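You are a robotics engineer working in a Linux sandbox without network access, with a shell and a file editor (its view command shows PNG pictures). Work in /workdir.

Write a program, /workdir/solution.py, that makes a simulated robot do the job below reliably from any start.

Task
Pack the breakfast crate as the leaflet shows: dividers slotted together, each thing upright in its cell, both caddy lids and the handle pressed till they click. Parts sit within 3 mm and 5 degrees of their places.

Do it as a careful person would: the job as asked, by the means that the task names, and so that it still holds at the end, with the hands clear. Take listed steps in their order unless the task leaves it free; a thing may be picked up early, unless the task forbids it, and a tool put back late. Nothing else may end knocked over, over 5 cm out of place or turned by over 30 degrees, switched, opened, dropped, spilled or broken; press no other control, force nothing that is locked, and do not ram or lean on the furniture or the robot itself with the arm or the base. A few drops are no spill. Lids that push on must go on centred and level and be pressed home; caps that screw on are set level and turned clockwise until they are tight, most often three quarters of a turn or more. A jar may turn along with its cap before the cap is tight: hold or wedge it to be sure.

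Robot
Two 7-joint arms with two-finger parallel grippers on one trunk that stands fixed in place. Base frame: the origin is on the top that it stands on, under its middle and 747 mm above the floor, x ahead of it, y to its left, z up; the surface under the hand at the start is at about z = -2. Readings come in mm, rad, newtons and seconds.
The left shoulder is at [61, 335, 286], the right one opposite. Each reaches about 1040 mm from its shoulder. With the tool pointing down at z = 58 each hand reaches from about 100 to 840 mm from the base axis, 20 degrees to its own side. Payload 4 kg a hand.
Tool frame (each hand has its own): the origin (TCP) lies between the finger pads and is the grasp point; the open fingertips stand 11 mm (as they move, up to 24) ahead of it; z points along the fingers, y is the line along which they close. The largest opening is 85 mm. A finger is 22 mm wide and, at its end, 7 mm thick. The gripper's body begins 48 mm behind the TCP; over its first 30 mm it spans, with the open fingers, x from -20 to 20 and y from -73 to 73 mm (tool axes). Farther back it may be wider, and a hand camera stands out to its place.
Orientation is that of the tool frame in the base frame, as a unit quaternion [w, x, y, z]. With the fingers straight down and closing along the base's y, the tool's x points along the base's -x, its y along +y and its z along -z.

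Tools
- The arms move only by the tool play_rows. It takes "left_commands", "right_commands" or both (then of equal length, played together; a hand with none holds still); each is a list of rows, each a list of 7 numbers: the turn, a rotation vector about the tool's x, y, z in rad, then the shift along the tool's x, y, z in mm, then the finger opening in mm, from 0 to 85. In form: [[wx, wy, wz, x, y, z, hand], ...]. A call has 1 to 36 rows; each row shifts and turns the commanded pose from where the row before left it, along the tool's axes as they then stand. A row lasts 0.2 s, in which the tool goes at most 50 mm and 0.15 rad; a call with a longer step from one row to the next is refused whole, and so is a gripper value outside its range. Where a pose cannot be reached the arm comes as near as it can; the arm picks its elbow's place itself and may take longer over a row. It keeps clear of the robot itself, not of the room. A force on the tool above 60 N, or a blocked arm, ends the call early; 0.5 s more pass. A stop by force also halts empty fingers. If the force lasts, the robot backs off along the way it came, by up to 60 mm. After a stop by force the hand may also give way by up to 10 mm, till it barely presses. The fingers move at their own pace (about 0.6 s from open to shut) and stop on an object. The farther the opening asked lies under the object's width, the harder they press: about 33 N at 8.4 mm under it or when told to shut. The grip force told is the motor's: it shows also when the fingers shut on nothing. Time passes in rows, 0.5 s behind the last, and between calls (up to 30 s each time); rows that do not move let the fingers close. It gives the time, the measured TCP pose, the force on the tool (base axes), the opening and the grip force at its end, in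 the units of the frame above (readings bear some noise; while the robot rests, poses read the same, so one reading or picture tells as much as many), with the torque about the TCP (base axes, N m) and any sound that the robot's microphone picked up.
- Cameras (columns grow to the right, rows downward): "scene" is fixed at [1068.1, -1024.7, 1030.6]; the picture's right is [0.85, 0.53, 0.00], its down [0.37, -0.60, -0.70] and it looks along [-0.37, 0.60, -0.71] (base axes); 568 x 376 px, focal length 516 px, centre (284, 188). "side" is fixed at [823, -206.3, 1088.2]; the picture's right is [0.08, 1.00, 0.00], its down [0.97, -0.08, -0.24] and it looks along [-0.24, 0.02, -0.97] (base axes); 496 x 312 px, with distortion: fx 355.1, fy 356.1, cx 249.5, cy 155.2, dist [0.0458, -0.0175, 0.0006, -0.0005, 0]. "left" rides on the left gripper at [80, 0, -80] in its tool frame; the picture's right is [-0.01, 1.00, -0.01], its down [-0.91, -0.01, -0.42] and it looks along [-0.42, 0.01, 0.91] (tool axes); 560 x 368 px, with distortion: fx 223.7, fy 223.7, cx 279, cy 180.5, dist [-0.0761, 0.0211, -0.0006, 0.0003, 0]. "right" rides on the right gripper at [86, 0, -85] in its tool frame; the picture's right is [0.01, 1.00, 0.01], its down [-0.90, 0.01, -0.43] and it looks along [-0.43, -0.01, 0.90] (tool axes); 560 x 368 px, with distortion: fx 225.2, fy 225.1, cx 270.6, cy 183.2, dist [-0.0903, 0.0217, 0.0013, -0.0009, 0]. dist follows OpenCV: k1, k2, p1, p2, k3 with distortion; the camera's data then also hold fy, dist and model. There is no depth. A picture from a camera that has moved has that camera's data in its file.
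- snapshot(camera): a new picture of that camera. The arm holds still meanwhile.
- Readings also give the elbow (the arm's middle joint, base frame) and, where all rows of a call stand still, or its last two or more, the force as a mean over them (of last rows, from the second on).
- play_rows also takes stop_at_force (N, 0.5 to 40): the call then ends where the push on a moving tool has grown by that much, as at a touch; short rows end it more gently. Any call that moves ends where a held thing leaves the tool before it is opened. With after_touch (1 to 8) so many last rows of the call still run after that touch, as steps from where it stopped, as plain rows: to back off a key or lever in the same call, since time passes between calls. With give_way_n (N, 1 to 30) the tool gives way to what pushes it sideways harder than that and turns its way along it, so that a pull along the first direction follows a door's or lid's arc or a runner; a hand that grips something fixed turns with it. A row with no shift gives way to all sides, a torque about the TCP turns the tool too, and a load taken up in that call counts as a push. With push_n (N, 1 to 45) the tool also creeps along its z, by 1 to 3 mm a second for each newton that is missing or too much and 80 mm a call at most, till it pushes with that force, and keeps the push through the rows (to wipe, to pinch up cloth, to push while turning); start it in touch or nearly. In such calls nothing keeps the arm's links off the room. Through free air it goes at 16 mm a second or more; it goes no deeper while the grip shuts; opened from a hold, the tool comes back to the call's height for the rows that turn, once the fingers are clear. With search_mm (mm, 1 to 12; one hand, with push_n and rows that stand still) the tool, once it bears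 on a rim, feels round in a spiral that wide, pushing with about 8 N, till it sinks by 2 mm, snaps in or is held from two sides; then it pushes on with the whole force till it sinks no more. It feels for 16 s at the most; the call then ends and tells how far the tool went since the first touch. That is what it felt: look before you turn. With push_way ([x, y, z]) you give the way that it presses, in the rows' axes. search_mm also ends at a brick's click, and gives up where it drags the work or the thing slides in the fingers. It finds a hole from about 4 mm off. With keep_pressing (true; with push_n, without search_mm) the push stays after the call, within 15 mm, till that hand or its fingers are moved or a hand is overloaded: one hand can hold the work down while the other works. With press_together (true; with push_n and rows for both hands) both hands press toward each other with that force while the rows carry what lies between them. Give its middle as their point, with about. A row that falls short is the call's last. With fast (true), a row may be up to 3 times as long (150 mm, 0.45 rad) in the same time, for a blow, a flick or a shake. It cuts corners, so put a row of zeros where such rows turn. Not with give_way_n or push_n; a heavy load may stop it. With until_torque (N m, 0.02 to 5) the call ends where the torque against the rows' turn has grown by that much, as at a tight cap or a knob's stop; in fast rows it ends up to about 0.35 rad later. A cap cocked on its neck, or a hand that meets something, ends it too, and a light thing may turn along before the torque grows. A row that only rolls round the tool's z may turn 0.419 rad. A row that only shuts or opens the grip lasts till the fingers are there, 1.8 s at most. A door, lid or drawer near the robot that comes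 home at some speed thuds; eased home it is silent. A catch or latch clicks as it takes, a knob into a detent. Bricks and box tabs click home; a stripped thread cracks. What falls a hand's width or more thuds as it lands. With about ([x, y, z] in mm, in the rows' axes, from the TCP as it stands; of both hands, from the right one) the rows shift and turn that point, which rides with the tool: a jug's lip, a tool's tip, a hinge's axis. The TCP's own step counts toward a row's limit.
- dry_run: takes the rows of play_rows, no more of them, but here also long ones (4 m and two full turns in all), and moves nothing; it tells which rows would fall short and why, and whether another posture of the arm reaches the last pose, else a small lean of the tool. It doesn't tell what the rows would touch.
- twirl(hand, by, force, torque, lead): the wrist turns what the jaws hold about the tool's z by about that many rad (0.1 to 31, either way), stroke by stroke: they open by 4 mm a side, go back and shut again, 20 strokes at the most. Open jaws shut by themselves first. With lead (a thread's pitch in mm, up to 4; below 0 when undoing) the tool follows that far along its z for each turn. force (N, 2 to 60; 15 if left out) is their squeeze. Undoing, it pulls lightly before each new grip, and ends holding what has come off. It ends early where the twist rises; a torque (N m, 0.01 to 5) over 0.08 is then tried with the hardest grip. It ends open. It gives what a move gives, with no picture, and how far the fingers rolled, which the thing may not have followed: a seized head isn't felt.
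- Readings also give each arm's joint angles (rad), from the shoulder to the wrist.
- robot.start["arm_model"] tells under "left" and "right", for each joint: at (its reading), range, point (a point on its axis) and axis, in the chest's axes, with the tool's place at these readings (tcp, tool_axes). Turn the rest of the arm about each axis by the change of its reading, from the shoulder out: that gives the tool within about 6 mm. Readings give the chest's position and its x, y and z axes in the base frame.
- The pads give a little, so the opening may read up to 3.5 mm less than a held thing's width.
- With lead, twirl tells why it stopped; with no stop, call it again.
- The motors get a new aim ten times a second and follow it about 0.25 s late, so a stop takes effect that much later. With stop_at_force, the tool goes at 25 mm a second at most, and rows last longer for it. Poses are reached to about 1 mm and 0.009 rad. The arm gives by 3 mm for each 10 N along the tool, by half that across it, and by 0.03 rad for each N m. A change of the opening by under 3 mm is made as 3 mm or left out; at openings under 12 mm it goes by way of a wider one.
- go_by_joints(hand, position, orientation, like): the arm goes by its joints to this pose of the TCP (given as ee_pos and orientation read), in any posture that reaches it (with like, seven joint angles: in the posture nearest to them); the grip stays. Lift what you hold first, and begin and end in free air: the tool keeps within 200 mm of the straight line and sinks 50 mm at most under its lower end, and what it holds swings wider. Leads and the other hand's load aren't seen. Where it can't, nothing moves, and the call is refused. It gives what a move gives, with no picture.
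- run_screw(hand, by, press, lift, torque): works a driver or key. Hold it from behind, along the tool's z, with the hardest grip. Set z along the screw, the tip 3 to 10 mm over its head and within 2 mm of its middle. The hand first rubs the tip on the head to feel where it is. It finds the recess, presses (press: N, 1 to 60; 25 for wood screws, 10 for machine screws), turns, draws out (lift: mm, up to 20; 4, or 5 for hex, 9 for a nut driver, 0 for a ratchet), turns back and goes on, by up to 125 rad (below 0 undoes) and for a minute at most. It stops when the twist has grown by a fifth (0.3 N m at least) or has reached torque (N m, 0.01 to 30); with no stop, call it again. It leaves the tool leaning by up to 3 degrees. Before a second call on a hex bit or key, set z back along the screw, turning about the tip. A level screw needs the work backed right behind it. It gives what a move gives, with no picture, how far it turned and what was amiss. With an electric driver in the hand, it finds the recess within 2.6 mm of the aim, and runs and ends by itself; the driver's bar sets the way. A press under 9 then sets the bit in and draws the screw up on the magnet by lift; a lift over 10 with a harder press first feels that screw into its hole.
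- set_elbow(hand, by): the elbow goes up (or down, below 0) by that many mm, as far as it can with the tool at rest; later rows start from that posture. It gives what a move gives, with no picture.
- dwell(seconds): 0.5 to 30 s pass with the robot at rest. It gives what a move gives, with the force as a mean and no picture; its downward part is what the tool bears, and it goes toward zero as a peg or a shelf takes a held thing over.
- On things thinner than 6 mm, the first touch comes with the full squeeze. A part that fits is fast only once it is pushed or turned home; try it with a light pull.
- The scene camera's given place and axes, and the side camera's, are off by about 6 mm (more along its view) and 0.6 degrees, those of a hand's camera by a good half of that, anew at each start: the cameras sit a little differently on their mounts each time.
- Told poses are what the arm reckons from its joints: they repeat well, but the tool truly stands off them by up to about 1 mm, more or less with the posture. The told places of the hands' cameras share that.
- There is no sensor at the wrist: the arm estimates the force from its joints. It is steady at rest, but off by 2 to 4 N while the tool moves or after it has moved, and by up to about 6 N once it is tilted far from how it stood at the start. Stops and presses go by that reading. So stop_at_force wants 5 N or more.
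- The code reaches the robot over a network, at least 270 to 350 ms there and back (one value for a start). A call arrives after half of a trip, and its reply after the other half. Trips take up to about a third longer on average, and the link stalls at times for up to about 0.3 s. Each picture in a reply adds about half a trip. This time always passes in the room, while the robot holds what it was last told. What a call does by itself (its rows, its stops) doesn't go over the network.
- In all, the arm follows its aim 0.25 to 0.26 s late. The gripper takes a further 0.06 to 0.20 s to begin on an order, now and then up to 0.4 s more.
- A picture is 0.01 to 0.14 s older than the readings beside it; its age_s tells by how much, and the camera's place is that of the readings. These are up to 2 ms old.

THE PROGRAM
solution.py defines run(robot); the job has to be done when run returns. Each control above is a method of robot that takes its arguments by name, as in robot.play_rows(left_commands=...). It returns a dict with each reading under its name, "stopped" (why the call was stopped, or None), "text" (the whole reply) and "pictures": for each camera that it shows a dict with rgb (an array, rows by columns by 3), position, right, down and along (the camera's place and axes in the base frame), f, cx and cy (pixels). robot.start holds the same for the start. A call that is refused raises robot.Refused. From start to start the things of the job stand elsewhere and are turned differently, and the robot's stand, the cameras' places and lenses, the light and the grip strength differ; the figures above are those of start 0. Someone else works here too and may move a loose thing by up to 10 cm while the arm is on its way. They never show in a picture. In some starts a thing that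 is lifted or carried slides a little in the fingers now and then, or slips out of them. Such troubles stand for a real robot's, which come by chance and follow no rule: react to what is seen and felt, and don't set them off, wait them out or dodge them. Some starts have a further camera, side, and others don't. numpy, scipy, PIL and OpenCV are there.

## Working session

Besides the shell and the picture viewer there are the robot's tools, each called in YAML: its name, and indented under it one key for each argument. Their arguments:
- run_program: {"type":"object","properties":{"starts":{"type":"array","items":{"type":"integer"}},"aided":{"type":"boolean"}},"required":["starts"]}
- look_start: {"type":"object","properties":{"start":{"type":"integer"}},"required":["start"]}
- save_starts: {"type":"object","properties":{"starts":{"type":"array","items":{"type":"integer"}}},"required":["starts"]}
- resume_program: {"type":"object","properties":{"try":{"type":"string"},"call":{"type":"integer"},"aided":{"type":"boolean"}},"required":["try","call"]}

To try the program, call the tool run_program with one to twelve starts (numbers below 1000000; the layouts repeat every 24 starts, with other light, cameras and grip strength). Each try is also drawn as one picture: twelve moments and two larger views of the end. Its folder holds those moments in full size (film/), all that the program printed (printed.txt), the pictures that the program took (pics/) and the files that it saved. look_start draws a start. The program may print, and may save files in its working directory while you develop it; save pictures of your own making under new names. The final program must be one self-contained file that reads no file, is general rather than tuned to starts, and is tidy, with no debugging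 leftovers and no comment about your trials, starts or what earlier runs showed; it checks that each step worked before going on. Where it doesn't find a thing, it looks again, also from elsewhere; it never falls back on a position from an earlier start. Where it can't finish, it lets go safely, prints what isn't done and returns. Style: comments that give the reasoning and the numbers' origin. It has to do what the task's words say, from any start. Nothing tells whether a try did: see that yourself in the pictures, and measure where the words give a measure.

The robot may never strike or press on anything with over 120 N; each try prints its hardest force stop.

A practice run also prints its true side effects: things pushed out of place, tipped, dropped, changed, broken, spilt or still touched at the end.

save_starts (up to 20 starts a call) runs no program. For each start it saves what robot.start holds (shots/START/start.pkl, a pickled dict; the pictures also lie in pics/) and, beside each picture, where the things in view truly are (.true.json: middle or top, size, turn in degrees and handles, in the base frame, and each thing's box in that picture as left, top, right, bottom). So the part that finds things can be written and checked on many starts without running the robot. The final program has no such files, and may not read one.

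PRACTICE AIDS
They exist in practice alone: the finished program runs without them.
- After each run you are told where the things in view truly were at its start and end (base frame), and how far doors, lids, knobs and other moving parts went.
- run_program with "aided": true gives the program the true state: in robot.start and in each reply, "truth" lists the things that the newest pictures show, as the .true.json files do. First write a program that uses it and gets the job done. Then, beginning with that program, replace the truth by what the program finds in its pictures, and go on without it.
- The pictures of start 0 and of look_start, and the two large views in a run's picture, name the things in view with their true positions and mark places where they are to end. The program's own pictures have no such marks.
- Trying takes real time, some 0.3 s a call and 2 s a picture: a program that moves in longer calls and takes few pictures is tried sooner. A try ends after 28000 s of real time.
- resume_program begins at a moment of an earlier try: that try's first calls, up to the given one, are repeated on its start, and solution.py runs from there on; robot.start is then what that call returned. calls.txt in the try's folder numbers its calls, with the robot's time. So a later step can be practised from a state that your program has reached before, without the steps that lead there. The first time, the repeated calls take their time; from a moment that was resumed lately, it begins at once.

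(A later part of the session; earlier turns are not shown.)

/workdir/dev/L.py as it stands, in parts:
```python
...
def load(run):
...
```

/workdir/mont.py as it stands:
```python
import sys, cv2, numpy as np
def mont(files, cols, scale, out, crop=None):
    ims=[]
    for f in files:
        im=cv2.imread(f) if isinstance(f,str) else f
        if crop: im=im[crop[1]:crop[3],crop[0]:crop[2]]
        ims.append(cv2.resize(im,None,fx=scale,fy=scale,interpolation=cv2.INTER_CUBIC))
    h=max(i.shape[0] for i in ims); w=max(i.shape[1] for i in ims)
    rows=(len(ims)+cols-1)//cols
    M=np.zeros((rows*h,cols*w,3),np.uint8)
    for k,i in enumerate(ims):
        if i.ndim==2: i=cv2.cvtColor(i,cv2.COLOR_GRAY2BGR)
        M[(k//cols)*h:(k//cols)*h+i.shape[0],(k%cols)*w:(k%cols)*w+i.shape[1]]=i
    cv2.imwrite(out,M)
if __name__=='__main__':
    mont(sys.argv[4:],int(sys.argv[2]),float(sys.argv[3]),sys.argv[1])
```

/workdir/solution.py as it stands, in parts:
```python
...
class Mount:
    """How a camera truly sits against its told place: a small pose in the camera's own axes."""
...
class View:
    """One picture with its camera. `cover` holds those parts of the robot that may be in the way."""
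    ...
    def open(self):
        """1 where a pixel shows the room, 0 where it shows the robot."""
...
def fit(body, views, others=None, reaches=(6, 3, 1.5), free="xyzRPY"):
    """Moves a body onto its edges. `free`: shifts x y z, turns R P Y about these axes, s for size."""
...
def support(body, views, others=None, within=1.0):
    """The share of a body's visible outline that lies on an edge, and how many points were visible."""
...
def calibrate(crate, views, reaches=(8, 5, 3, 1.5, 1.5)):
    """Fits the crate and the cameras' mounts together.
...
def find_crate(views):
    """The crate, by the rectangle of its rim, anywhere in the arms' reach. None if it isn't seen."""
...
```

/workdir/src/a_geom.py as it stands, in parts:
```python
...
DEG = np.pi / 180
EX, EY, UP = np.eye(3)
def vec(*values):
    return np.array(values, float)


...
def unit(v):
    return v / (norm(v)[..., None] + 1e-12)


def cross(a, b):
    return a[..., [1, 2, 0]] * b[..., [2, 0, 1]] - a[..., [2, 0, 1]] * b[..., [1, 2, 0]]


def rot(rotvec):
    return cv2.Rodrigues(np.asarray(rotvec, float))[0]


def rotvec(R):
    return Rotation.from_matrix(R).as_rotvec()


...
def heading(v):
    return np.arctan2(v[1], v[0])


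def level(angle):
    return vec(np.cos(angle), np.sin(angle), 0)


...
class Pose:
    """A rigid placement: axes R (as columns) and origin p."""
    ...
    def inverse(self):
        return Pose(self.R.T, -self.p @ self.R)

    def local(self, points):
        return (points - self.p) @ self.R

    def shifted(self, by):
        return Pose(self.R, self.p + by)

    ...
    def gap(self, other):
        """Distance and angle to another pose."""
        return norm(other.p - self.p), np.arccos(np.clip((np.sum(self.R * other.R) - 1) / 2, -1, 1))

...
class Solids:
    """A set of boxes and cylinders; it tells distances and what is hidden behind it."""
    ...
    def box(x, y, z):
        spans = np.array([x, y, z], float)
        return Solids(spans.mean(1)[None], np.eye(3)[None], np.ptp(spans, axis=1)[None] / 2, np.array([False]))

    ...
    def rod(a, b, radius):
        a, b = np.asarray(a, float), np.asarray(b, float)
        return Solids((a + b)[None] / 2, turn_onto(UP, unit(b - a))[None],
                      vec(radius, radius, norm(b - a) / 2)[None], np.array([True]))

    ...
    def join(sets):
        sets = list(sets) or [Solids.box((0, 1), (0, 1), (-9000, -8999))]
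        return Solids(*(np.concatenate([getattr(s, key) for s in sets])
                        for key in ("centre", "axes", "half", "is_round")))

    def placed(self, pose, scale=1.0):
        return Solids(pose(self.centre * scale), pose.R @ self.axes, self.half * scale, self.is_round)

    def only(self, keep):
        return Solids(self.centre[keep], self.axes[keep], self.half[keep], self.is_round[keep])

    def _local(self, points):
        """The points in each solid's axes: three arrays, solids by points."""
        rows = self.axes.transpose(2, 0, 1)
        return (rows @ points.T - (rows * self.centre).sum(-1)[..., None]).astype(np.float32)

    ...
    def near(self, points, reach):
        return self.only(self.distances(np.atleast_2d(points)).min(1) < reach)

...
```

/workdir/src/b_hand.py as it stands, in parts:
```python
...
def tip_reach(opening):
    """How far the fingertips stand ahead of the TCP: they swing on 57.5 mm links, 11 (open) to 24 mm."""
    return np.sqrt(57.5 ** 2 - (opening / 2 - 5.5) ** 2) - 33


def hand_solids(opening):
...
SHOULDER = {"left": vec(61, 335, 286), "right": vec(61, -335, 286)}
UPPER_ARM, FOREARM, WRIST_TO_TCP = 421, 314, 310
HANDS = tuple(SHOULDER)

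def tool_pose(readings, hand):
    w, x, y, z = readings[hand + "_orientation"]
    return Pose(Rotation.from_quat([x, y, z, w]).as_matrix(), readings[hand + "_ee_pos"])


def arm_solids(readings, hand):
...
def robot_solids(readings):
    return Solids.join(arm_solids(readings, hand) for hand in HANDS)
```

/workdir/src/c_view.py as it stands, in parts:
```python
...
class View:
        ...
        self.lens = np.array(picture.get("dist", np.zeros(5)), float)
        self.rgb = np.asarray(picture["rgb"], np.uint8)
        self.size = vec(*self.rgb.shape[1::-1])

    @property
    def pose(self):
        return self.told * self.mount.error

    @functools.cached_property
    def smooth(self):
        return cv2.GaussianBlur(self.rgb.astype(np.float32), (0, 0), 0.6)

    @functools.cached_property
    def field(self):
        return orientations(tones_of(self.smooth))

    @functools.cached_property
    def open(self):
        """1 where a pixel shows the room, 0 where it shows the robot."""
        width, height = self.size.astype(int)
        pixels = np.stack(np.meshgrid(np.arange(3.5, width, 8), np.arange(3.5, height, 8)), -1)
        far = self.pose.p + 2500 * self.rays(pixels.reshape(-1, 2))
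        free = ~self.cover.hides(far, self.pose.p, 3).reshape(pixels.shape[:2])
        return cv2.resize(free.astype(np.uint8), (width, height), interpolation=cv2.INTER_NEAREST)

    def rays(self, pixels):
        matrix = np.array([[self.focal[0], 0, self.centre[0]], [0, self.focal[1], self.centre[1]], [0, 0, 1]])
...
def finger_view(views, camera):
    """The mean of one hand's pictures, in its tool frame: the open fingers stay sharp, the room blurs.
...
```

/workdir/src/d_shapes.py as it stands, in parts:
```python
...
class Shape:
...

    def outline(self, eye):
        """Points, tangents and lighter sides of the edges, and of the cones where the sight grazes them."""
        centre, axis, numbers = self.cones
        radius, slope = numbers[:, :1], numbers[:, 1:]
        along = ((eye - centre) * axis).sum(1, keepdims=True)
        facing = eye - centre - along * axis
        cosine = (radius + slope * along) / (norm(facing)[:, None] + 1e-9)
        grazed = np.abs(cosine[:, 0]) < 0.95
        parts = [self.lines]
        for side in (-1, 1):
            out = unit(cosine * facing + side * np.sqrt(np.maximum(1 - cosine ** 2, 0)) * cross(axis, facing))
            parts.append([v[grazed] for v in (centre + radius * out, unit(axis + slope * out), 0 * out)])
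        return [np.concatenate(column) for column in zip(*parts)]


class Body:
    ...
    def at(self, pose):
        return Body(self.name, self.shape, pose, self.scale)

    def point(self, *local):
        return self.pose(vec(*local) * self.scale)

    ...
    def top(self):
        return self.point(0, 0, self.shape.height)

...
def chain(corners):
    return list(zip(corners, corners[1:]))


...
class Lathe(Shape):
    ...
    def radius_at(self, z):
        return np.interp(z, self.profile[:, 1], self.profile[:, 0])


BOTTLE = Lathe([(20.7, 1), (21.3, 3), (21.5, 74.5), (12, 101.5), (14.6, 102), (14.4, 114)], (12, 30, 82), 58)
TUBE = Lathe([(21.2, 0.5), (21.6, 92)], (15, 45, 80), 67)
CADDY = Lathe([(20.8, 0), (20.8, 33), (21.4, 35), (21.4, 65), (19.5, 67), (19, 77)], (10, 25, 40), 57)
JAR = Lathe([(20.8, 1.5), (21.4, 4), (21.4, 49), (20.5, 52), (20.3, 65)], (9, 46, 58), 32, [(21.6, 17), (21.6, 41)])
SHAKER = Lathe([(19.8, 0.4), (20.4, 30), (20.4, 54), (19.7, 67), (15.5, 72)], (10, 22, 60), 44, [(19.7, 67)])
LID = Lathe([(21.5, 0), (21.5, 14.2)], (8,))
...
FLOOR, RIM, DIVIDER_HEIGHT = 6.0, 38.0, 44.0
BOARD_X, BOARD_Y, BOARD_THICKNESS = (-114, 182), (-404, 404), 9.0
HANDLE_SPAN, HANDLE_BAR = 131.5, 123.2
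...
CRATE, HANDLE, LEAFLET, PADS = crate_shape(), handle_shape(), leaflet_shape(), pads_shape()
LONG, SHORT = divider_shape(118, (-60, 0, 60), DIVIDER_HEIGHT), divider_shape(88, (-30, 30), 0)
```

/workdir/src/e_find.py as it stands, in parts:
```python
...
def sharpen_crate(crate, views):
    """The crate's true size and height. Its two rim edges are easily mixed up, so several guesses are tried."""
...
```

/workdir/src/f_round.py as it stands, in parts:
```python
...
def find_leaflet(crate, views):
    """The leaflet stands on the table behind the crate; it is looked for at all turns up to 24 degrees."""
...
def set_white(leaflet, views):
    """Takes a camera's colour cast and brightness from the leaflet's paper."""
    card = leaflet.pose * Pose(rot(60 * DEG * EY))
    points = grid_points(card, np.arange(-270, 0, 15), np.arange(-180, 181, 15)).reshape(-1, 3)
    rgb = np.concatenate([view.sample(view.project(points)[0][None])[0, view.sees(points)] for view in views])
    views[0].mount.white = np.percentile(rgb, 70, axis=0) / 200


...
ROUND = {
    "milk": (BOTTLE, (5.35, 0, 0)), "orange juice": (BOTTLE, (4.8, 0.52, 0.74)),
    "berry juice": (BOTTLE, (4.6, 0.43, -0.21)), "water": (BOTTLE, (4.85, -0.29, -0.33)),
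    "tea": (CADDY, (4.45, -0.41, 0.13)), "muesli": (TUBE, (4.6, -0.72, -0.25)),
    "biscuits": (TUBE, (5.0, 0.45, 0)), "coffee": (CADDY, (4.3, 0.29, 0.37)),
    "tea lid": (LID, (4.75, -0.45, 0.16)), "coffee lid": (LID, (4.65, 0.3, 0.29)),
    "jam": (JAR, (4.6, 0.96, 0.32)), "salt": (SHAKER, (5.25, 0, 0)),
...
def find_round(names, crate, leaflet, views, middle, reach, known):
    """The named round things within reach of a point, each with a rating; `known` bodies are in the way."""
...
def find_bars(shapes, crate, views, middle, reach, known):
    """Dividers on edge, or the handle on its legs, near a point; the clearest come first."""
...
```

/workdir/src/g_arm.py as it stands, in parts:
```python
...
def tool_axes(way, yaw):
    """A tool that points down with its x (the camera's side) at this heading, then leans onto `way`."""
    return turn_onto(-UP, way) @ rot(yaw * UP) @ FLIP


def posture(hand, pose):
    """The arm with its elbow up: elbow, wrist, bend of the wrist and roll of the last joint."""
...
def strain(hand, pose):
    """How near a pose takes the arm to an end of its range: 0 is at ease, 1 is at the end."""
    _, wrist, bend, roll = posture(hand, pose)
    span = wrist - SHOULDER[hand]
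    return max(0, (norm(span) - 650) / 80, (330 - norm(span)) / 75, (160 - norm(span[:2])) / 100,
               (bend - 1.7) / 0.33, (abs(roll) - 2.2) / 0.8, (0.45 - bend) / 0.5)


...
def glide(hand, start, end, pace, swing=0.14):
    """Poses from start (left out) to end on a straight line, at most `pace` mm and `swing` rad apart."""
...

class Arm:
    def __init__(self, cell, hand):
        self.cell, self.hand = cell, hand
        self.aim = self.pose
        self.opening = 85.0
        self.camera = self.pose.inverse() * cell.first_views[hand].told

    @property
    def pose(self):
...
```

View /workdir/v/a.png

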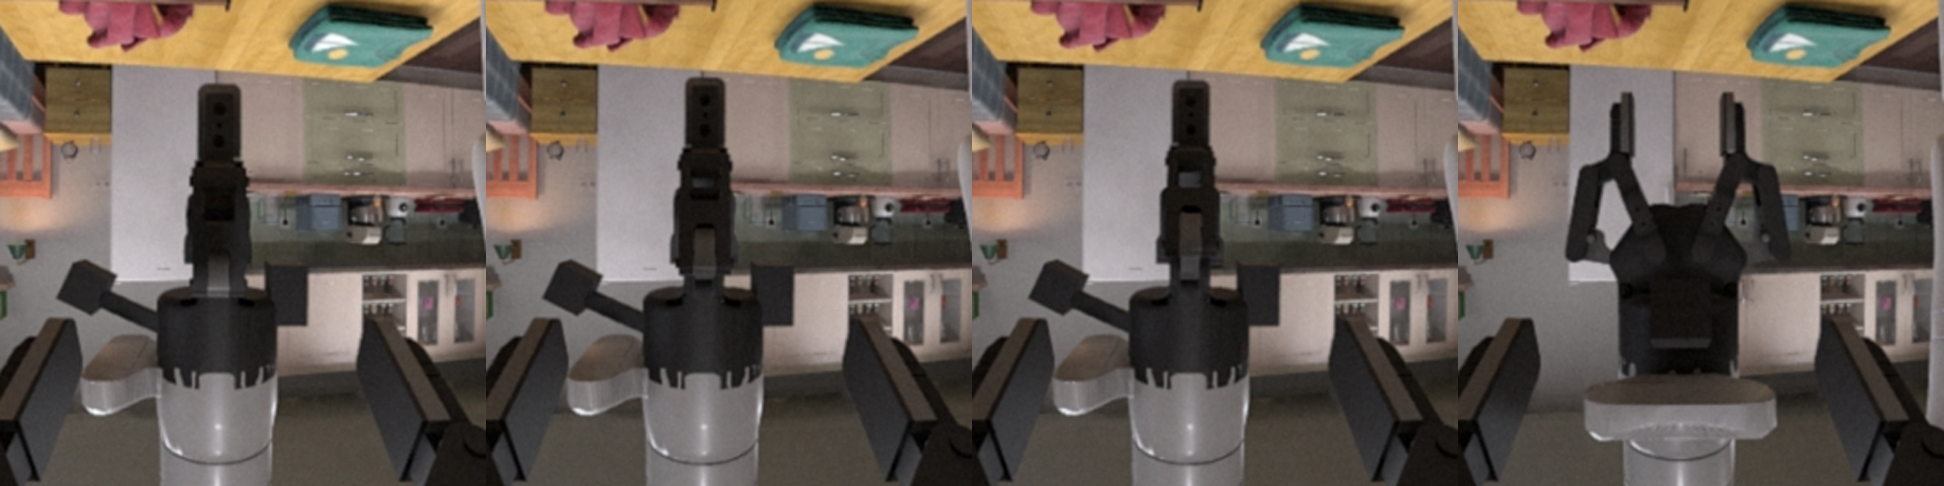

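```bash
cd /workdir && python - <<'EOF'
p='/workdir/src/a_geom.py'; s=open(p).read()
s=s.replace('''    def _local(self, points):''','''    def surface(self, pitch):
        """Points all over the solids' surfaces."""
        clouds = []
        for centre, axes, half, is_round in zip(self.centre, self.axes, self.half, self.is_round):
            cube = np.array(list(itertools.product(*(np.linspace(-1, 1, 2 + int(2 * h / pitch)) for h in half))))
            cube = cube[np.abs(cube).max(1) == 1]
            if is_round:
                cube[:, :2] = unit(cube[:, :2]) * np.abs(cube[:, :2]).max(1, keepdims=True)
            clouds.append(centre + (cube * half) @ axes.T)
        return np.concatenate(clouds)

    def _local(self, points):''')
open(p,'w').write(s)
p='/workdir/src/b_hand.py'; s=open(p).read()
s=s.replace('''def tool_pose(readings, hand):''','''@functools.cache
def hand_cloud(opening):
    """Points on the hand, and how far each is to stay off things: the farther from the tips, the more."""
    solids = hand_solids(opening)
    fingers = solids.centre[:, 2] > tip_reach(opening) - 30
    points = np.vstack([solids.only(fingers).surface(5), solids.only(~fingers).surface(12)])
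    wrist = [(0, 0, -z) for z in np.linspace(220, WRIST_TO_TCP, 4)]
    return np.vstack([points, wrist]), np.r_[np.clip((-points[:, 2] - 10) / 15, 0, 6), 50, 55, 70, 80]


def tool_pose(readings, hand):''')
open(p,'w').write(s)
p='/workdir/src/d_shapes.py'; s=open(p).read()
s=s.replace('''    def outline(self, eye):
        """Points, tangents''','''    @functools.cached_property
    def cloud(self):
        return self.solids.surface(12)

    def outline(self, eye):
        """Points, tangents''')
open(p,'w').write(s)
p='/workdir/src/g_arm.py'; s=open(p).read()
s=s[:s.index('class Arm:')]+'''def clearance(poses, opening, obstacles, cargo=np.zeros((0, 3))):
    """The least room that the hand, and points that it carries, have at these poses."""
    points, margins = hand_cloud(round(opening))
    points, margins = np.vstack([points, cargo]), np.r_[margins, np.zeros(len(cargo))]
    return min((obstacles.near(pose((20, 0, -100)), 290).distance(pose(points)) - margins).min() for pose in poses)


def raised(pose, height):
    return pose.shifted(max(height - pose.p[2], 0) * UP)


class Trouble(Exception):
    """A step did not work as planned."""


class Arm:
    def __init__(self, cell, hand):
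        self.cell, self.hand = cell, hand
        self.opening = 85.0
        self.camera = self.pose.inverse() * cell.first_views[hand].told
        self.load = self.hold = None        # the body in the fingers, and its pose in the tool frame

    @property
    def pose(self):
        return tool_pose(self.cell.readings, self.hand)

    @property
    def width(self):
        return self.cell.readings[self.hand + "_gripper_width"]

    @property
    def force(self):
        return vec(*self.cell.readings[self.hand + "_ft_force"])

    @property
    def other(self):
        return self.cell.arms[HANDS[self.hand == HANDS[0]]]

    @property
    def cargo(self):
        return self.hold(self.load.shape.cloud * self.load.scale) if self.load else np.zeros((0, 3))

    def take_up(self, body):
        self.load, self.hold = body, self.pose.inverse() * body.pose

    def route(self, corners, pace=48, swing=0.14):
        poses = [self.pose]
        for corner in corners:
            poses += glide(self.hand, poses[-1], corner, pace, swing)
        return poses[1:]

    def rows(self, poses):
        return {self.hand + "_commands": [[*map(float, (*rotvec(a.R.T @ b.R), *a.local(b.p), self.opening))]
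                                          for a, b in chain([self.pose] + poses)]}

    def can(self, corners):
        try:
            text = self.cell.robot.dry_run(**self.rows(self.route(corners, 400, 0.7)))["text"]
        except self.cell.robot.Refused as e:
            print("   refused", e)  #DBG
            return False
        if "every row is in reach" not in text: print("   dry", self.hand, text[:300])  #DBG
        return "every row is in reach" in text

    def play(self, poses, **options):
        """Plays one call's worth of poses. Returns why it was stopped, if it was."""
        return self.cell.call("play_rows", **self.rows(poses), **options)["stopped"]

    def go(self, corners, pace=48, **options):
        poses = self.route(corners, pace)
        for first in range(0, len(poses), 36):
            if stopped := self.play(poses[first:first + 36], **options):
                return stopped

    def settle(self, pose):
        """Rows count from the measured pose, so going to a pose again takes out what was left over."""
        for _ in range(2):
            distance, angle = pose.gap(self.pose)
            if distance > 0.35 or angle > 0.3 * DEG:
                self.go([pose], 15)

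    def feel_to(self, pose, force=9):
        """Goes slowly, and stops at a touch. Returns whether there was one."""
        return bool(self.go([pose], 5, stop_at_force=force))

    def grip(self, opening):
        if opening != self.opening:
            self.opening = float(np.clip(opening, 0, 85))
            self.play([self.pose])

    def ways_to(self, goal, obstacles):
        """Clear ways to a pose, the lowest first: straight, over the top, or in a bow round the shoulder."""
        start, cargo = self.pose, self.cargo

        def clear(corners, margin):
            poses = [pose for a, b in chain(corners) for pose in glide(self.hand, a, b, 20, 0.15)]
            return all(strain(self.hand, pose) < 1.1 and clearance([pose], self.opening, obstacles, cargo) > margin
                       for pose in poses)

        tight = [min(clearance([pose], self.opening, obstacles, cargo) - 1, 4) for pose in (start, goal)]
        if clear([start, goal], 18):
            yield [goal]
        low = min(start.p[2], goal.p[2])
        for bow, height in itertools.product((0, 120, 240), low + vec(0, 25, 50, 80, 120, 170, 230, 300)):
            over = [raised(start, height), raised(goal, height)]
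            if bow:
                poses = glide(self.hand, *over, 20)
                middle = poses[len(poses) // 2]
                over.insert(1, middle.shifted(bow * level(heading(middle.p - SHOULDER[self.hand]))))
            if clear(over, 18) and clear([start, over[0]], tight[0]) and clear([over[-1], goal], tight[1]):
                yield [b for a, b in chain([start, *over, goal]) if max(a.gap(b)) > 1e-3]

    def travel(self, goal, then=()):
        """Goes through free air to a pose, in a posture from which the poses `then` are in reach too."""
        obstacles = Solids.join([self.cell.obstacles(self.load), arm_solids(self.cell.readings, self.other.hand)])
        for unwind in (False, True):
            if unwind:
                self.unwind()
            for corners in itertools.islice(self.ways_to(goal, obstacles), 4):
                if self.can([*corners, *then]):
                    if stopped := self.go(corners, 40):
                        raise Trouble(stopped)
                    return
        raise Trouble("no way there")

    def unwind(self):
        """The elbow drifts round as the arm works; this brings it back on top."""
        if abs(self.cell.readings[self.hand + "_joint angles"][2]) > 0.5:
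            self.go([raised(self.pose, 340)], 40)
            pose, side = self.pose, np.sign(SHOULDER[self.hand][1])
            _, wrist, bend, roll = posture(self.hand, pose)
            like = [-side * heading(wrist - SHOULDER[self.hand]), 0.4, 0, 1.4, 0, bend, -side * roll]
            try:
                self.cell.call("go_by_joints", hand=self.hand, position=pose.p.tolist(), like=[*map(float, like)],
                               orientation=np.roll(Rotation.from_matrix(pose.R).as_quat(), 1).tolist())
            except self.cell.robot.Refused:
                pass

    def park(self):
        """Out to the arm's own side, high above everything."""
        out = vec(300, 170 * np.sign(SHOULDER[self.hand][1]), 80)
        pose = Pose(tool_axes(-UP, heading(out)), SHOULDER[self.hand] + out)
        if pose.gap(self.pose)[0] > 20:
            self.travel(pose)
            self.unwind()

    def viewpoint(self, eye, target, yaw):
        """The tool's pose that puts its camera at `eye`, aimed at `target`, the tool's x about at `yaw`."""
        along = unit(target - eye)
        right = unit(cross(along, level(yaw)))
        return Pose(np.array([right, cross(along, right), along]).T, eye) * self.camera.inverse()

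    def face(self, eye, target, yaw):
        """Takes the camera as near to that viewpoint as the arm goes with ease. Returns whether it could."""
        obstacles = Solids.join([self.cell.obstacles(), arm_solids(self.cell.readings, self.other.hand)])
        choices = []
        for dx, dy, turn in itertools.product(range(-160, 161, 40), range(-160, 161, 40), range(-60, 61, 30)):
            pose = self.viewpoint(eye + (dx, dy, 0), target, yaw + turn * DEG)
            choices.append((np.hypot(dx, dy) / 50 + abs(turn) / 30 + 20 * max(0, strain(self.hand, pose) - 0.45), pose))
        choices = (pose for _, pose in sorted(choices, key=lambda pair: pair[0])
                   if clearance([pose], 85, obstacles) > 25)
        for pose in itertools.islice(choices, 0, 12, 4):
            try:
                if pose.gap(self.pose)[0] > 5:
                    self.travel(pose)
                return True
            except Trouble:
                continue
        return False

    def look(self):
        return self.cell.snapshot(self.hand)


class Cell:
    """The robot, and what it knows of the table."""

    def __init__(self, robot):
        self.robot, self.readings = robot, robot.start
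        self.mounts = {name: Mount() for name in robot.start["pictures"]}
        self.first_views = {name: View(picture, self.mounts[name], robot_solids(self.readings))
                            for name, picture in robot.start["pictures"].items()}
        self.arms = {hand: Arm(self, hand) for hand in HANDS}
        self.crate = self.leaflet = None
        self.bodies = {}
        self.clicks = 0

    def call(self, name, **arguments):
        self.readings = getattr(self.robot, name)(**arguments)
        self.clicks += self.readings["text"].count("click")
        for arm in self.arms.values():
            if arm.load:
                arm.load.pose = arm.pose * arm.hold
        return self.readings

    def snapshot(self, camera):
        picture = self.robot.snapshot(camera=camera)["pictures"][camera]
        return View(picture, self.mounts[camera], robot_solids(self.readings))

    def known(self, *but):
        return [body for body in (self.crate, self.leaflet, *self.bodies.values()) if body and body not in but]

    def around(self, *but):
        """What may hide a thing from a camera."""
        return Solids.join(body.solids for body in self.known(*but))

    def obstacles(self, *but):
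        """What a hand may run into. Before the first look round, that is all up to the handle's height."""
        solids = [self.around(*but), Solids.rod((0, 0, 0), (0, 0, 900), 30), Solids.rod((0, 0, 0), (0, 0, 20), 55)]
        for shoulder in SHOULDER.values():
            solids.append(Solids.rod(shoulder * (1, 1, 0), shoulder, 55))
        if self.crate:
            table = Solids.box((-2000, 2000), (-2000, 2000), (-500, -BOARD_THICKNESS if self.bodies else 135))
            solids += [s.placed(self.crate.pose, self.crate.scale) for s in (table, Solids.box(BOARD_X, BOARD_Y, (-50, 0)))]
        return Solids.join(solids)
'''
open(p,'w').write(s)
EOF
cat > src/h_job.py <<'EOF'


# ----------------------------------------------------------------------------------------------
# Grasps
# ----------------------------------------------------------------------------------------------

class Grasp:
    """A tool pose in a body's frame, with the width held, the opening on the way in, and a merit."""

    def __init__(self, tips, way, yaw, width, opening, merit):
        self.pose = Pose(tool_axes(way, yaw), tips - way * tip_reach(width))
        self.width, self.opening, self.merit = width, opening, merit


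def top_grasps(body):
    """Grasps from above, with which a thing can go into its place."""
    shape, scale = body.shape, body.scale
    if shape is HANDLE:
        return [Grasp((HANDLE_BAR * scale - 18) * UP, -UP, yaw, 16 * scale, 45, 0) for yaw in (0, np.pi)]
    if shape in (LONG, SHORT):
        # A deep grip near the middle holds best; between close neighbours a narrow, shallow one has to do.
        return [Grasp(vec(x * scale, 0, body.height - depth), -UP, yaw, 4 * scale, opening,
                      -abs(x) / 30 + depth / 20 - 12 / opening)
                for yaw in (0, np.pi) for depth in (14, 24) for opening in (8, 11, 16)
                for x in ((0, -30, 30, -60, 60) if shape is LONG else (0, -55, 55))]
    depth = {BOTTLE: 18, TUBE: 26, CADDY: 24, JAR: 18, SHAKER: 23, LID: 11.5}[shape]
    width = 2 * scale * shape.radius_at(shape.height - np.arange(depth)).max()
    return [Grasp((body.height - depth * scale) * UP, -UP, yaw, width, width + spare, -24 / spare)
            for yaw in np.arange(0, 360, 15) * DEG for spare in (9, 18)]


def side_grasps(body):
    """Grasps across a round thing that leave its top 40 mm free for the other hand."""
    grasps = []
    for z, pitch, around in itertools.product(np.arange(13, min(body.height - 42, 62), 8), (-35, -18, 0, 18, 35),
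                                              np.arange(-45, 46, 15)):
        out = level(heading(body.pose.R[2]) + around * DEG)
        way = -np.cos(pitch * DEG) * out - np.sin(pitch * DEG) * UP
        width = 2 * body.scale * body.shape.radius_at(z / body.scale)
        merit = -abs(z - 0.4 * body.height) / 20 - abs(pitch) / 20 - abs(around) / 15
        grasps += [Grasp(z * UP + 13 * way, way, heading(out) + yaw, width, width + spare, merit - 24 / spare)
                   for yaw in (0, np.pi) for spare in (10, 20)]
    return grasps


def backed(pose, distance):
    return pose.shifted(-distance * pose.z)


# ----------------------------------------------------------------------------------------------
# The job
# ----------------------------------------------------------------------------------------------

# The leaflet's steps in their order. Each part has its place in the crate's frame: x, y, z and turn.
LID_SEAT = FLOOR + 66.0
STEPS = [
    {"long divider 1": (-30, 0, FLOOR, 90), "long divider 2": (30, 0, FLOOR, 90)},
    {"short divider 1": (0, -60, FLOOR, 0), "short divider 2": (0, 0, FLOOR, 0), "short divider 3": (0, 60, FLOOR, 0)},
    {"milk": (-60, -90, FLOOR, 0), "orange juice": (-60, -30, FLOOR, 0),
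     "berry juice": (-60, 30, FLOOR, 0), "water": (-60, 90, FLOOR, 0)},
    {"tea": (0, -90, FLOOR, 0), "muesli": (0, -30, FLOOR, 0), "biscuits": (0, 30, FLOOR, 0), "coffee": (0, 90, FLOOR, 0)},
    {"tea lid": (0, -90, LID_SEAT, 0), "coffee lid": (0, 90, LID_SEAT, 0)},
    {"jam": (60, -90, FLOOR, 0), "salt": (60, -30, FLOOR, 0), "pepper": (60, 30, FLOOR, 0), "honey": (60, 90, FLOOR, 0)},
    {"handle": (0, 0, 14, 90)}]
PLACES = {name: place for step in STEPS for name, place in step.items()}

# Where the hands look from at first, in the crate's frame: eye, aim on the table, heading of the camera's side.
# Each hand sees the crate at three turns of its wrist, which its calibration needs.
SURVEY = {
    "left": [((150, 0, 280), (20, 0), 0), ((-20, 30, 280), (-20, 30), 0), ((0, 230, 280), (0, 50), 90),
             ((30, 520, 330), (30, 330), 90), ((130, 400, 340), (50, 380), 0), ((110, 250, 300), (40, 250), 0),
             ((30, 150, 310), (30, 350), -90), ((0, -60, 280), (0, 40), -90)],
    "right": [((0, -520, 320), (0, -370), -90), ((0, -250, 280), (0, -70), -90), ((170, 0, 280), (40, 0), 0),
              ((200, -250, 320), (110, -250), 0), ((200, -470, 320), (110, -450), 0),
              ((-40, -420, 320), (-170, -420), 0), ((-40, -200, 320), (-170, -220), 0),
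              ((-20, -10, 300), (-110, 0), 0), ((0, 60, 280), (0, -40), 90), ((0, -200, 320), (0, -380), 90)]}


class Job(Cell):
    def __init__(self, robot):
        super().__init__(robot)
        self.done = set()

    def tour(self, arm, stops):
        frame, views = self.crate.pose, []
        arm.grip(85)
        for eye, aim, yaw in stops:
            if arm.face(frame(eye), frame((*aim, 0)), heading(frame.x) + yaw * DEG):
                views.append(arm.look())
        return views

    def survey(self):
        self.crate = find_crate(list(self.first_views.values()))
        views = {}
        for hand, arm in self.arms.items():
            arm.other.park()
            views[hand] = self.tour(arm, SURVEY[hand])
        both = views["left"] + views["right"]
        fingers = [finger_view(views[hand], arm.camera) for hand, arm in self.arms.items()]
        self.crate = crate = sharpen_crate(self.crate, both)
        calibrate(crate, both, fingers)
        self.leaflet = find_leaflet(crate, both)
        for hand in HANDS:
            set_white(self.leaflet, views[hand])
        for shapes in ([HANDLE], [LONG, SHORT]):
            for body in find_bars(shapes, crate, views["left"], crate.point(20, 300, 0), 260, self.known()):
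                kind = {HANDLE: "handle", LONG: "long", SHORT: "short"}[body.shape]
                for name in [name for name in PLACES if name.startswith(kind) and name not in self.bodies][:1]:
                    body.name, self.bodies[name] = name, body
        found = find_round(list(ROUND), crate, self.leaflet, views["right"] + views["left"][:1],
                           crate.point(-20, -220, 0), 470, self.known())
        self.bodies.update({name: body for name, (_, body) in found.items()})

    def place_of(self, name):
        x, y, z, turn = PLACES[name]
        return Pose(self.crate.pose.R @ rot(turn * DEG * UP), self.crate.point(x, y, z))

    def rated(self, arm, body, choices, run_in):
        """(grasp, tool pose) pairs that are in reach and have room, the best first."""
        obstacles = self.obstacles(body).near(body.middle, 450)
        rated = []
        for grasp, pose in choices:
            effort = max(strain(arm.hand, pose), strain(arm.hand, backed(pose, run_in)))
            if effort < 1:
                room = min(clearance([backed(pose, d) for d in (0, 15, run_in)], grasp.opening, obstacles),
                           clearance([pose], grasp.width, obstacles))
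                turn = abs(posture(arm.hand, pose)[3])
                merit = grasp.merit + 2 * min(room, 2) + 0.4 * min(room, 10) - 8 * effort ** 2 - 0.4 * turn
                if room > -2.5:
                    rated.append((merit, room, grasp, pose))
        rated.sort(key=lambda entry: -entry[0])
        if rated: print("  rated", arm.hand, len(rated), np.round(rated[0][:2], 1), round(rated[0][2].opening), np.round(rated[0][2].pose.p), np.round(rated[0][3].z, 2))  #DBG
        return [entry[2:] for entry in rated]

    def anchored(self, arm):
        """A picture, moved so that it shows the crate just where it is: that takes out the arm's own error."""
        view = arm.look()
        seen = fit(self.crate.at(self.crate.pose), [view], self.around(self.crate), (2.5, 1.5, 1), "xyY")
        print("    anchor", arm.hand, self.crate.pose.local(seen.pose.p).round(2), np.round(support(seen, [view], self.around(self.crate)), 2))  #DBG
        view.told = self.crate.pose * seen.pose.inverse() * view.told
        return view

    def pick(self, arm, body, grasps):
        for grasp, pose in self.rated(arm, body, [(g, body.pose * g.pose) for g in grasps], 60)[:1]:
            arm.travel(backed(pose, 60), [pose])
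            arm.grip(85)
            view, before = arm.look(), body.pose
            fit(body, [view], self.around(body), (3, 2, 1), "xy" if isinstance(body.shape, Lathe) else "xyY")
            print("  pick look", before.local(body.pose.p).round(2), np.round(support(body, [view], self.around(body)), 2))  #DBG
            pose = body.pose * grasp.pose
            arm.grip(grasp.opening)
            arm.settle(backed(pose, 32))
            touched = arm.feel_to(pose)
            print("  down", touched, pose.local(arm.pose.p).round(2), arm.force, arm.width)  #DBG
            if not touched:
                arm.settle(pose)
            arm.grip(grasp.width - 10)
            print("  grip", arm.width, round(grasp.width, 1), arm.force, self.readings[arm.hand + "_grip_force"])  #DBG
            arm.take_up(body)
            arm.go([arm.pose.shifted(50 * UP)], 12)
            return grasp

    def put(self, arm, body, grasp):
        place = self.place_of(body.name)
        if body.shape is LID:
            place = self.bodies[body.name.split()[0]].pose.shifted((LID_SEAT - FLOOR) * body.scale * UP)
        is_round = isinstance(body.shape, Lathe)
        release = copy.copy(grasp)
        release.opening = max(grasp.width + 10, 16)
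        turns = [place * Pose(rot(a * DEG * UP)) for a in range(0, 360, 10 if is_round else 180)]
        _, pose = self.rated(arm, body, [(release, turn * arm.hold.inverse()) for turn in turns], 70)[0]
        place = pose * arm.hold
        side = np.sign(SHOULDER[arm.hand][1])
        frame = self.crate.pose
        rise = 40 if body.shape is LID else 64
        arm.travel(pose.shifted(rise * UP), [pose])
        arm.other.grip(85)
        arm.other.face(frame((170, -side * 200, 230)), frame((0, 0, 60)), heading(frame.x) - side * 50 * DEG)
        for _ in range(2):
            views = [self.anchored(arm), self.anchored(arm.other)]
            before = body.pose
            fit(body, views, self.around(body), (4, 2, 1, 1))
            print("  in hand", before.local(body.pose.p).round(2), (rotvec(before.R.T @ body.pose.R) / DEG).round(2), [np.round(support(body, [v], self.around(body)), 2) for v in views])  #DBG
            arm.take_up(body)
            pose = place * arm.hold.inverse()
            arm.settle(pose.shifted((rise - 12) * UP))
        touched = arm.feel_to(pose.shifted(-6 * UP))
        print("  set", touched, place.local(body.pose.p).round(2), arm.force, self.readings[arm.hand + "_wrist_torque"], self.clicks)  #DBG
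        if body.shape in (LID, HANDLE, LONG, SHORT):
            for push in (10, 20, 30, 45)[:4 if body.shape in (LID, HANDLE) else 2]:
                arm.play([arm.pose] * 8, push_n=push)
                print("  push", push, place.local(body.pose.p).round(2), arm.force, self.readings[arm.hand + "_wrist_torque"], self.clicks)  #DBG
        arm.load = None
        arm.grip(release.opening)
        arm.go([backed(arm.pose, 60)], 15)
        arm.grip(85)
        views = [self.anchored(arm), self.anchored(arm.other)]
        fit(body, views, self.around(body), (4, 2, 1, 1))
        print("  after", place.local(body.pose.p).round(2), (rotvec(place.R.T @ body.pose.R) / DEG).round(2), [np.round(support(body, [v], self.around(body)), 2) for v in views])  #DBG
EOF
cat > dev/rec.py <<'EOF'


import pickle as _pk, time as _tm, traceback as _tb, re as _re
np.set_printoptions(suppress=True, linewidth=170, legacy='1.25')
class Rec:
    """dev wrapper: records every call"""
    def __init__(s,r):
        s._r=r; s.start=r.start; s.Refused=r.Refused; s._f=open('rec.pkl','wb'); s.n=0; s.t0=_tm.time(); s.inside=0
        _pk.dump(('start',{},r.start),s._f); Rec.last=s
    def __getattr__(s,name):
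        def f(**kw):
            t=_tm.time()
            try: out=getattr(s._r,name)(**kw)
            finally: s.inside+=_tm.time()-t
            s.n+=1
            _pk.dump((name,kw,out),s._f); s._f.flush()
            if name not in ('snapshot','dry_run'):
                odd=[l for l in out['text'].split('\n') if l.strip() and not _re.match(r'(clock|left_|right_|chest|left joints|right joints)',l)]
                if odd or out['stopped']: print('      #',out['stopped'],'|',' / '.join(odd)[:300])
            return out
        return f
_log=open('log.txt','w'); _print=print
def print(*a,**k): _print(getattr(getattr(Rec,'last',None),'n',''),*a,**k,file=_log,flush=True)
EOF
cat > dev/run1.py <<'EOF'
def run(robot):
    robot=Rec(robot)
    try:
        job=Job(robot); job.survey()
        for n,b in job.bodies.items(): print(n,job.crate.pose.local(b.pose.p).round(1),round(b.tilt/DEG))
        job.arms['right'].park()
        for name in PLACES:
            body=job.bodies[name]
            if name in ROUND and (name not in ('tea','tea lid','milk','jam') or body.tilt>.5): continue
            arm=job.arms['right' if name in ROUND else 'left']
            print(name,job.readings['clock'])
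            if name in('milk','handle','tea lid'): arm.other.park()
            g=job.pick(arm,body,top_grasps(body)); job.put(arm,body,g)
        for a in job.arms.values(): a.park()
        print(job.crate.pose.p,heading(job.crate.pose.x)/DEG,job.crate.scale)
    except Exception: print(_tb.format_exc())
    print('real',_tm.time()-robot.t0,robot.inside)
EOF
cat src/*.py dev/rec.py dev/run1.py > solution.py; python -c "import solution" ; rm -f log.txt; df -h /workdir | tail -1
```

```text
/dev/vda        252G  1.8G   80G   3% /
```

run_program:
  starts: [2]

```text
start 2: the program ran to its end; ended at 159 s after 95 calls; force stops 0; side effects: none; picture: runs/007_start2/film.png
truly, at the start (base frame, mm): long divider middle [600.0, 228.0, 24.0], turned -12.0 degrees; long divider middle [627.0, 241.0, 24.0], turned -13.0 degrees; short divider middle [580.0, 128.0, 24.0], turned -12.0 degrees; short divider middle [586.0, 162.0, 24.0], turned -12.0 degrees; short divider middle [593.0, 195.0, 24.0], turned -12.0 degrees; milk bottle middle [455.0, -307.0, 58.0], turned 149.0 degrees; orange juice bottle middle [598.0, -499.0, 50.0], turned -169.0 degrees; berry juice bottle middle [338.0, -177.0, 50.0], turned 180.0 degrees; water bottle middle [403.0, -449.0, 50.0], turned 64.0 degrees; tea caddy middle [452.0, -213.0, 40.0], turned -3.0 degrees; muesli tube middle [370.0, -270.0, 47.0], turned -123.0 degrees; biscuit tube middle [631.0, -193.0, 47.0], turned -115.0 degrees; coffee caddy middle [518.0, -314.0, 40.0], turned 172.0 degrees; jam jar middle [480.0, -478.0, 26.0], turned -36.0 degrees; salt shaker middle [349.0, -338.0, 38.0], turned 174.0 degrees; pepper shaker middle [565.0, -256.0, 38.0], turned 26.0 degrees
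truly, at the end (base frame, mm): long divider middle [482.0, -34.0, 30.0], turned -102.0 degrees; long divider middle [627.0, 241.0, 24.0], turned -13.0 degrees; short divider middle [580.0, 128.0, 24.0], turned -12.0 degrees; short divider middle [586.0, 161.0, 24.0], turned -12.0 degrees; short divider middle [593.0, 195.0, 24.0], turned -12.0 degrees; milk bottle middle [455.0, -307.0, 58.0], turned 149.0 degrees; orange juice bottle middle [598.0, -499.0, 50.0], turned -169.0 degrees; berry juice bottle middle [338.0, -177.0, 50.0], turned 180.0 degrees; water bottle middle [403.0, -449.0, 50.0], turned 64.0 degrees; tea caddy middle [452.0, -213.0, 40.0], turned -3.0 degrees; muesli tube middle [370.0, -270.0, 47.0], turned -123.0 degrees; biscuit tube middle [631.0, -193.0, 47.0], turned -115.0 degrees; coffee caddy middle [518.0, -314.0, 40.0], turned 172.0 degrees; jam jar middle [480.0, -478.0, 26.0], turned -36.0 degrees; salt shaker middle [349.0, -338.0, 38.0], turned 174.0 degrees; pepper shaker middle [565.0, -256.0, 38.0], turned 26.0 degrees
```

```bash
cd /workdir && cat runs/007_start2/log.txt | cut -c1-330
```

```text
62 handle [ 14.7 351.1   0.9] 0
62 short divider 1 [ 32.6 212.   -0.2] 1
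62 long divider 1 [ 32.6 280.9  -0.5] 0
62 short divider 2 [ 32.6 246.7  -0.4] 0
62 short divider 3 [ 32.6 178.8  -0.3] 0
62 long divider 2 [ 56.2 298.9  -0.5] 0
62 water [ -21.5 -421.8   -8.8] 0
62 milk [   0.4 -272.5   -0. ] 0
62 coffee lid [ 188.3 -228.2   -3.3] 18
62 tea [ -22.  -180.9   -0. ] 0
62 salt [ -96.9 -324.1   -0. ] 0
62 pepper [  96.5 -200.    -0. ] 0
62 biscuits [ 149.2 -124.6   -0. ] 0
62 muesli [ -90.7 -253.2   -0. ] 0
62 jam [  59.6 -433.7   -8.8] 0
62 berry juice [-140.8 -168.7   -8.8] 0
62 coffee [  62.7 -266.2   -0. ] 0
62 honey [  44.5 -371.8   -0. ] 0
62 tea lid [176.5 -51.2  -0.5] 2
62 orange juice [ 178.5 -430.3   -8.8] 0
66 long divider 1 113.4
66   rated left 12 [-1.5 -0.4] 16 [29.  0. 43.] [ 0.  0. -1.]
69   pick look [-0.22 -0.08  0.  ] [  0.91 138.  ]
73       # stopped in row 6 (left hand): the force on the tool changed by as much as was asked; the commanded pose now lies on the row's line, as far along as the tool got | stopped in row 6 (left hand): the force on the tool changed by as much as was asked; the commanded pose now lies on the row's line, as far along as the tool
73   down True [  0.7    0.94 -18.12] [-1.   0.5  2.9] 16.1
74   grip 3.6 3.9 [-0.2  0.3  1.3] 28.9
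75   rated left 2 [ 7.  36.8] 16 [29.  0. 43.] [ 0. -0. -1.]
80     anchor left [ 0.18 -0.12 -0.  ] [  0.98 186.  ]
81     anchor right [-0.75  0.57 -0.  ] [  0.9 302. ]
81   in hand [ 1.97 -0.93  1.73] [-4.42 -0.48  0.06] [array([ 0.57, 57.  ]), array([  0.46, 143.  ])]
84     anchor left [ 0.36 -0.2  -0.  ] [  0.98 179.  ]
85     anchor right [-0.76  0.63 -0.  ] [  0.9 294. ]
85   in hand [-1.01 -0.16 -0.85] [0.04 0.34 0.22] [array([ 0.65, 55.  ]), array([  0.47, 144.  ])]
88       # stopped in row 12 (left hand): the force on the tool changed by as much as was asked; the commanded pose now lies on the row's line, as far along as the tool got | stopped in row 12 (left hand): the force on the tool changed by as much as was asked; the commanded pose now lies on the row's line, as far along as the to
88   set True [-0.03  1.57  0.36] [ 2.7 -1.3  1.9] [-0.1, -0.06, 0.03] 0
89   push 10 [0.06 1.5  0.21] [ 1.3  1.1 10. ] [-0.27, 0.04, 0.03] 0
90   push 20 [0.23 3.33 0.08] [-0.9  2.  18.9] [-0.12, 0.03, 0.01] 0
94     anchor left [ 0.08 -0.01 -0.  ] [  0.98 241.  ]
95     anchor right [-1.3   0.59 -0.  ] [  0.91 355.  ]
95   after [ 0.01  5.57 -0.16] [ 6.54 -0.06 -0.01] [array([  0.76, 153.  ]), array([  0.45, 147.  ])]
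95 long divider 2 157.4
95 Traceback (most recent call last):
  File "solution.py", line 1574, in run
    g=job.pick(arm,body,top_grasps(body)); job.put(arm,body,g)
                                           ~~~~~~~^^^^^^^^^^^^
  File "solution.py", line 1508, in put
    release.opening = max(grasp.width + 10, 16)
                          ^^^^^^^^^^^
AttributeError: 'NoneType' object has no attribute 'width'

95 real 182.76500034332275 168.94857931137085
```

```bash
cd /workdir && ls runs/007_start2/pics | tail -14 | tr '\n' ' ' && python mont.py v/a.png 2 1.6 runs/007_start2/pics/0{84,85,94,95}*.png
```

```text
084_left.json 084_left.png 098_left.json 098_left.png 099_right.json 099_right.png 102_left.json 102_left.png 103_right.json 103_right.png 114_left.json 114_left.png 115_right.json 115_right.png [ WARN:0@0.034] global loadsave.cpp:275 findDecoder imread_('runs/007_start2/pics/085*.png'): can't open/read file: check file path/integrity
Traceback (most recent call last):
  File "/workdir/mont.py", line 16, in <module>
    mont(sys.argv[4:],int(sys.argv[2]),float(sys.argv[3]),sys.argv[1])
    ~~~~^^^^^^^^^^^^^^^^^^^^^^^^^^^^^^^^^^^^^^^^^^^^^^^^^^^^^^^^^^^^^^
  File "/workdir/mont.py", line 7, in mont
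    ims.append(cv2.resize(im,None,fx=scale,fy=scale,interpolation=cv2.INTER_CUBIC))
               ~~~~~~~~~~^^^^^^^^^^^^^^^^^^^^^^^^^^^^^^^^^^^^^^^^^^^^^^^^^^^^^^^^^
cv2.error: OpenCV(4.12.0) /io/opencv/modules/imgproc/src/resize.cpp:4208: error: (-215:Assertion failed) !ssize.empty() in function 'resize'
```

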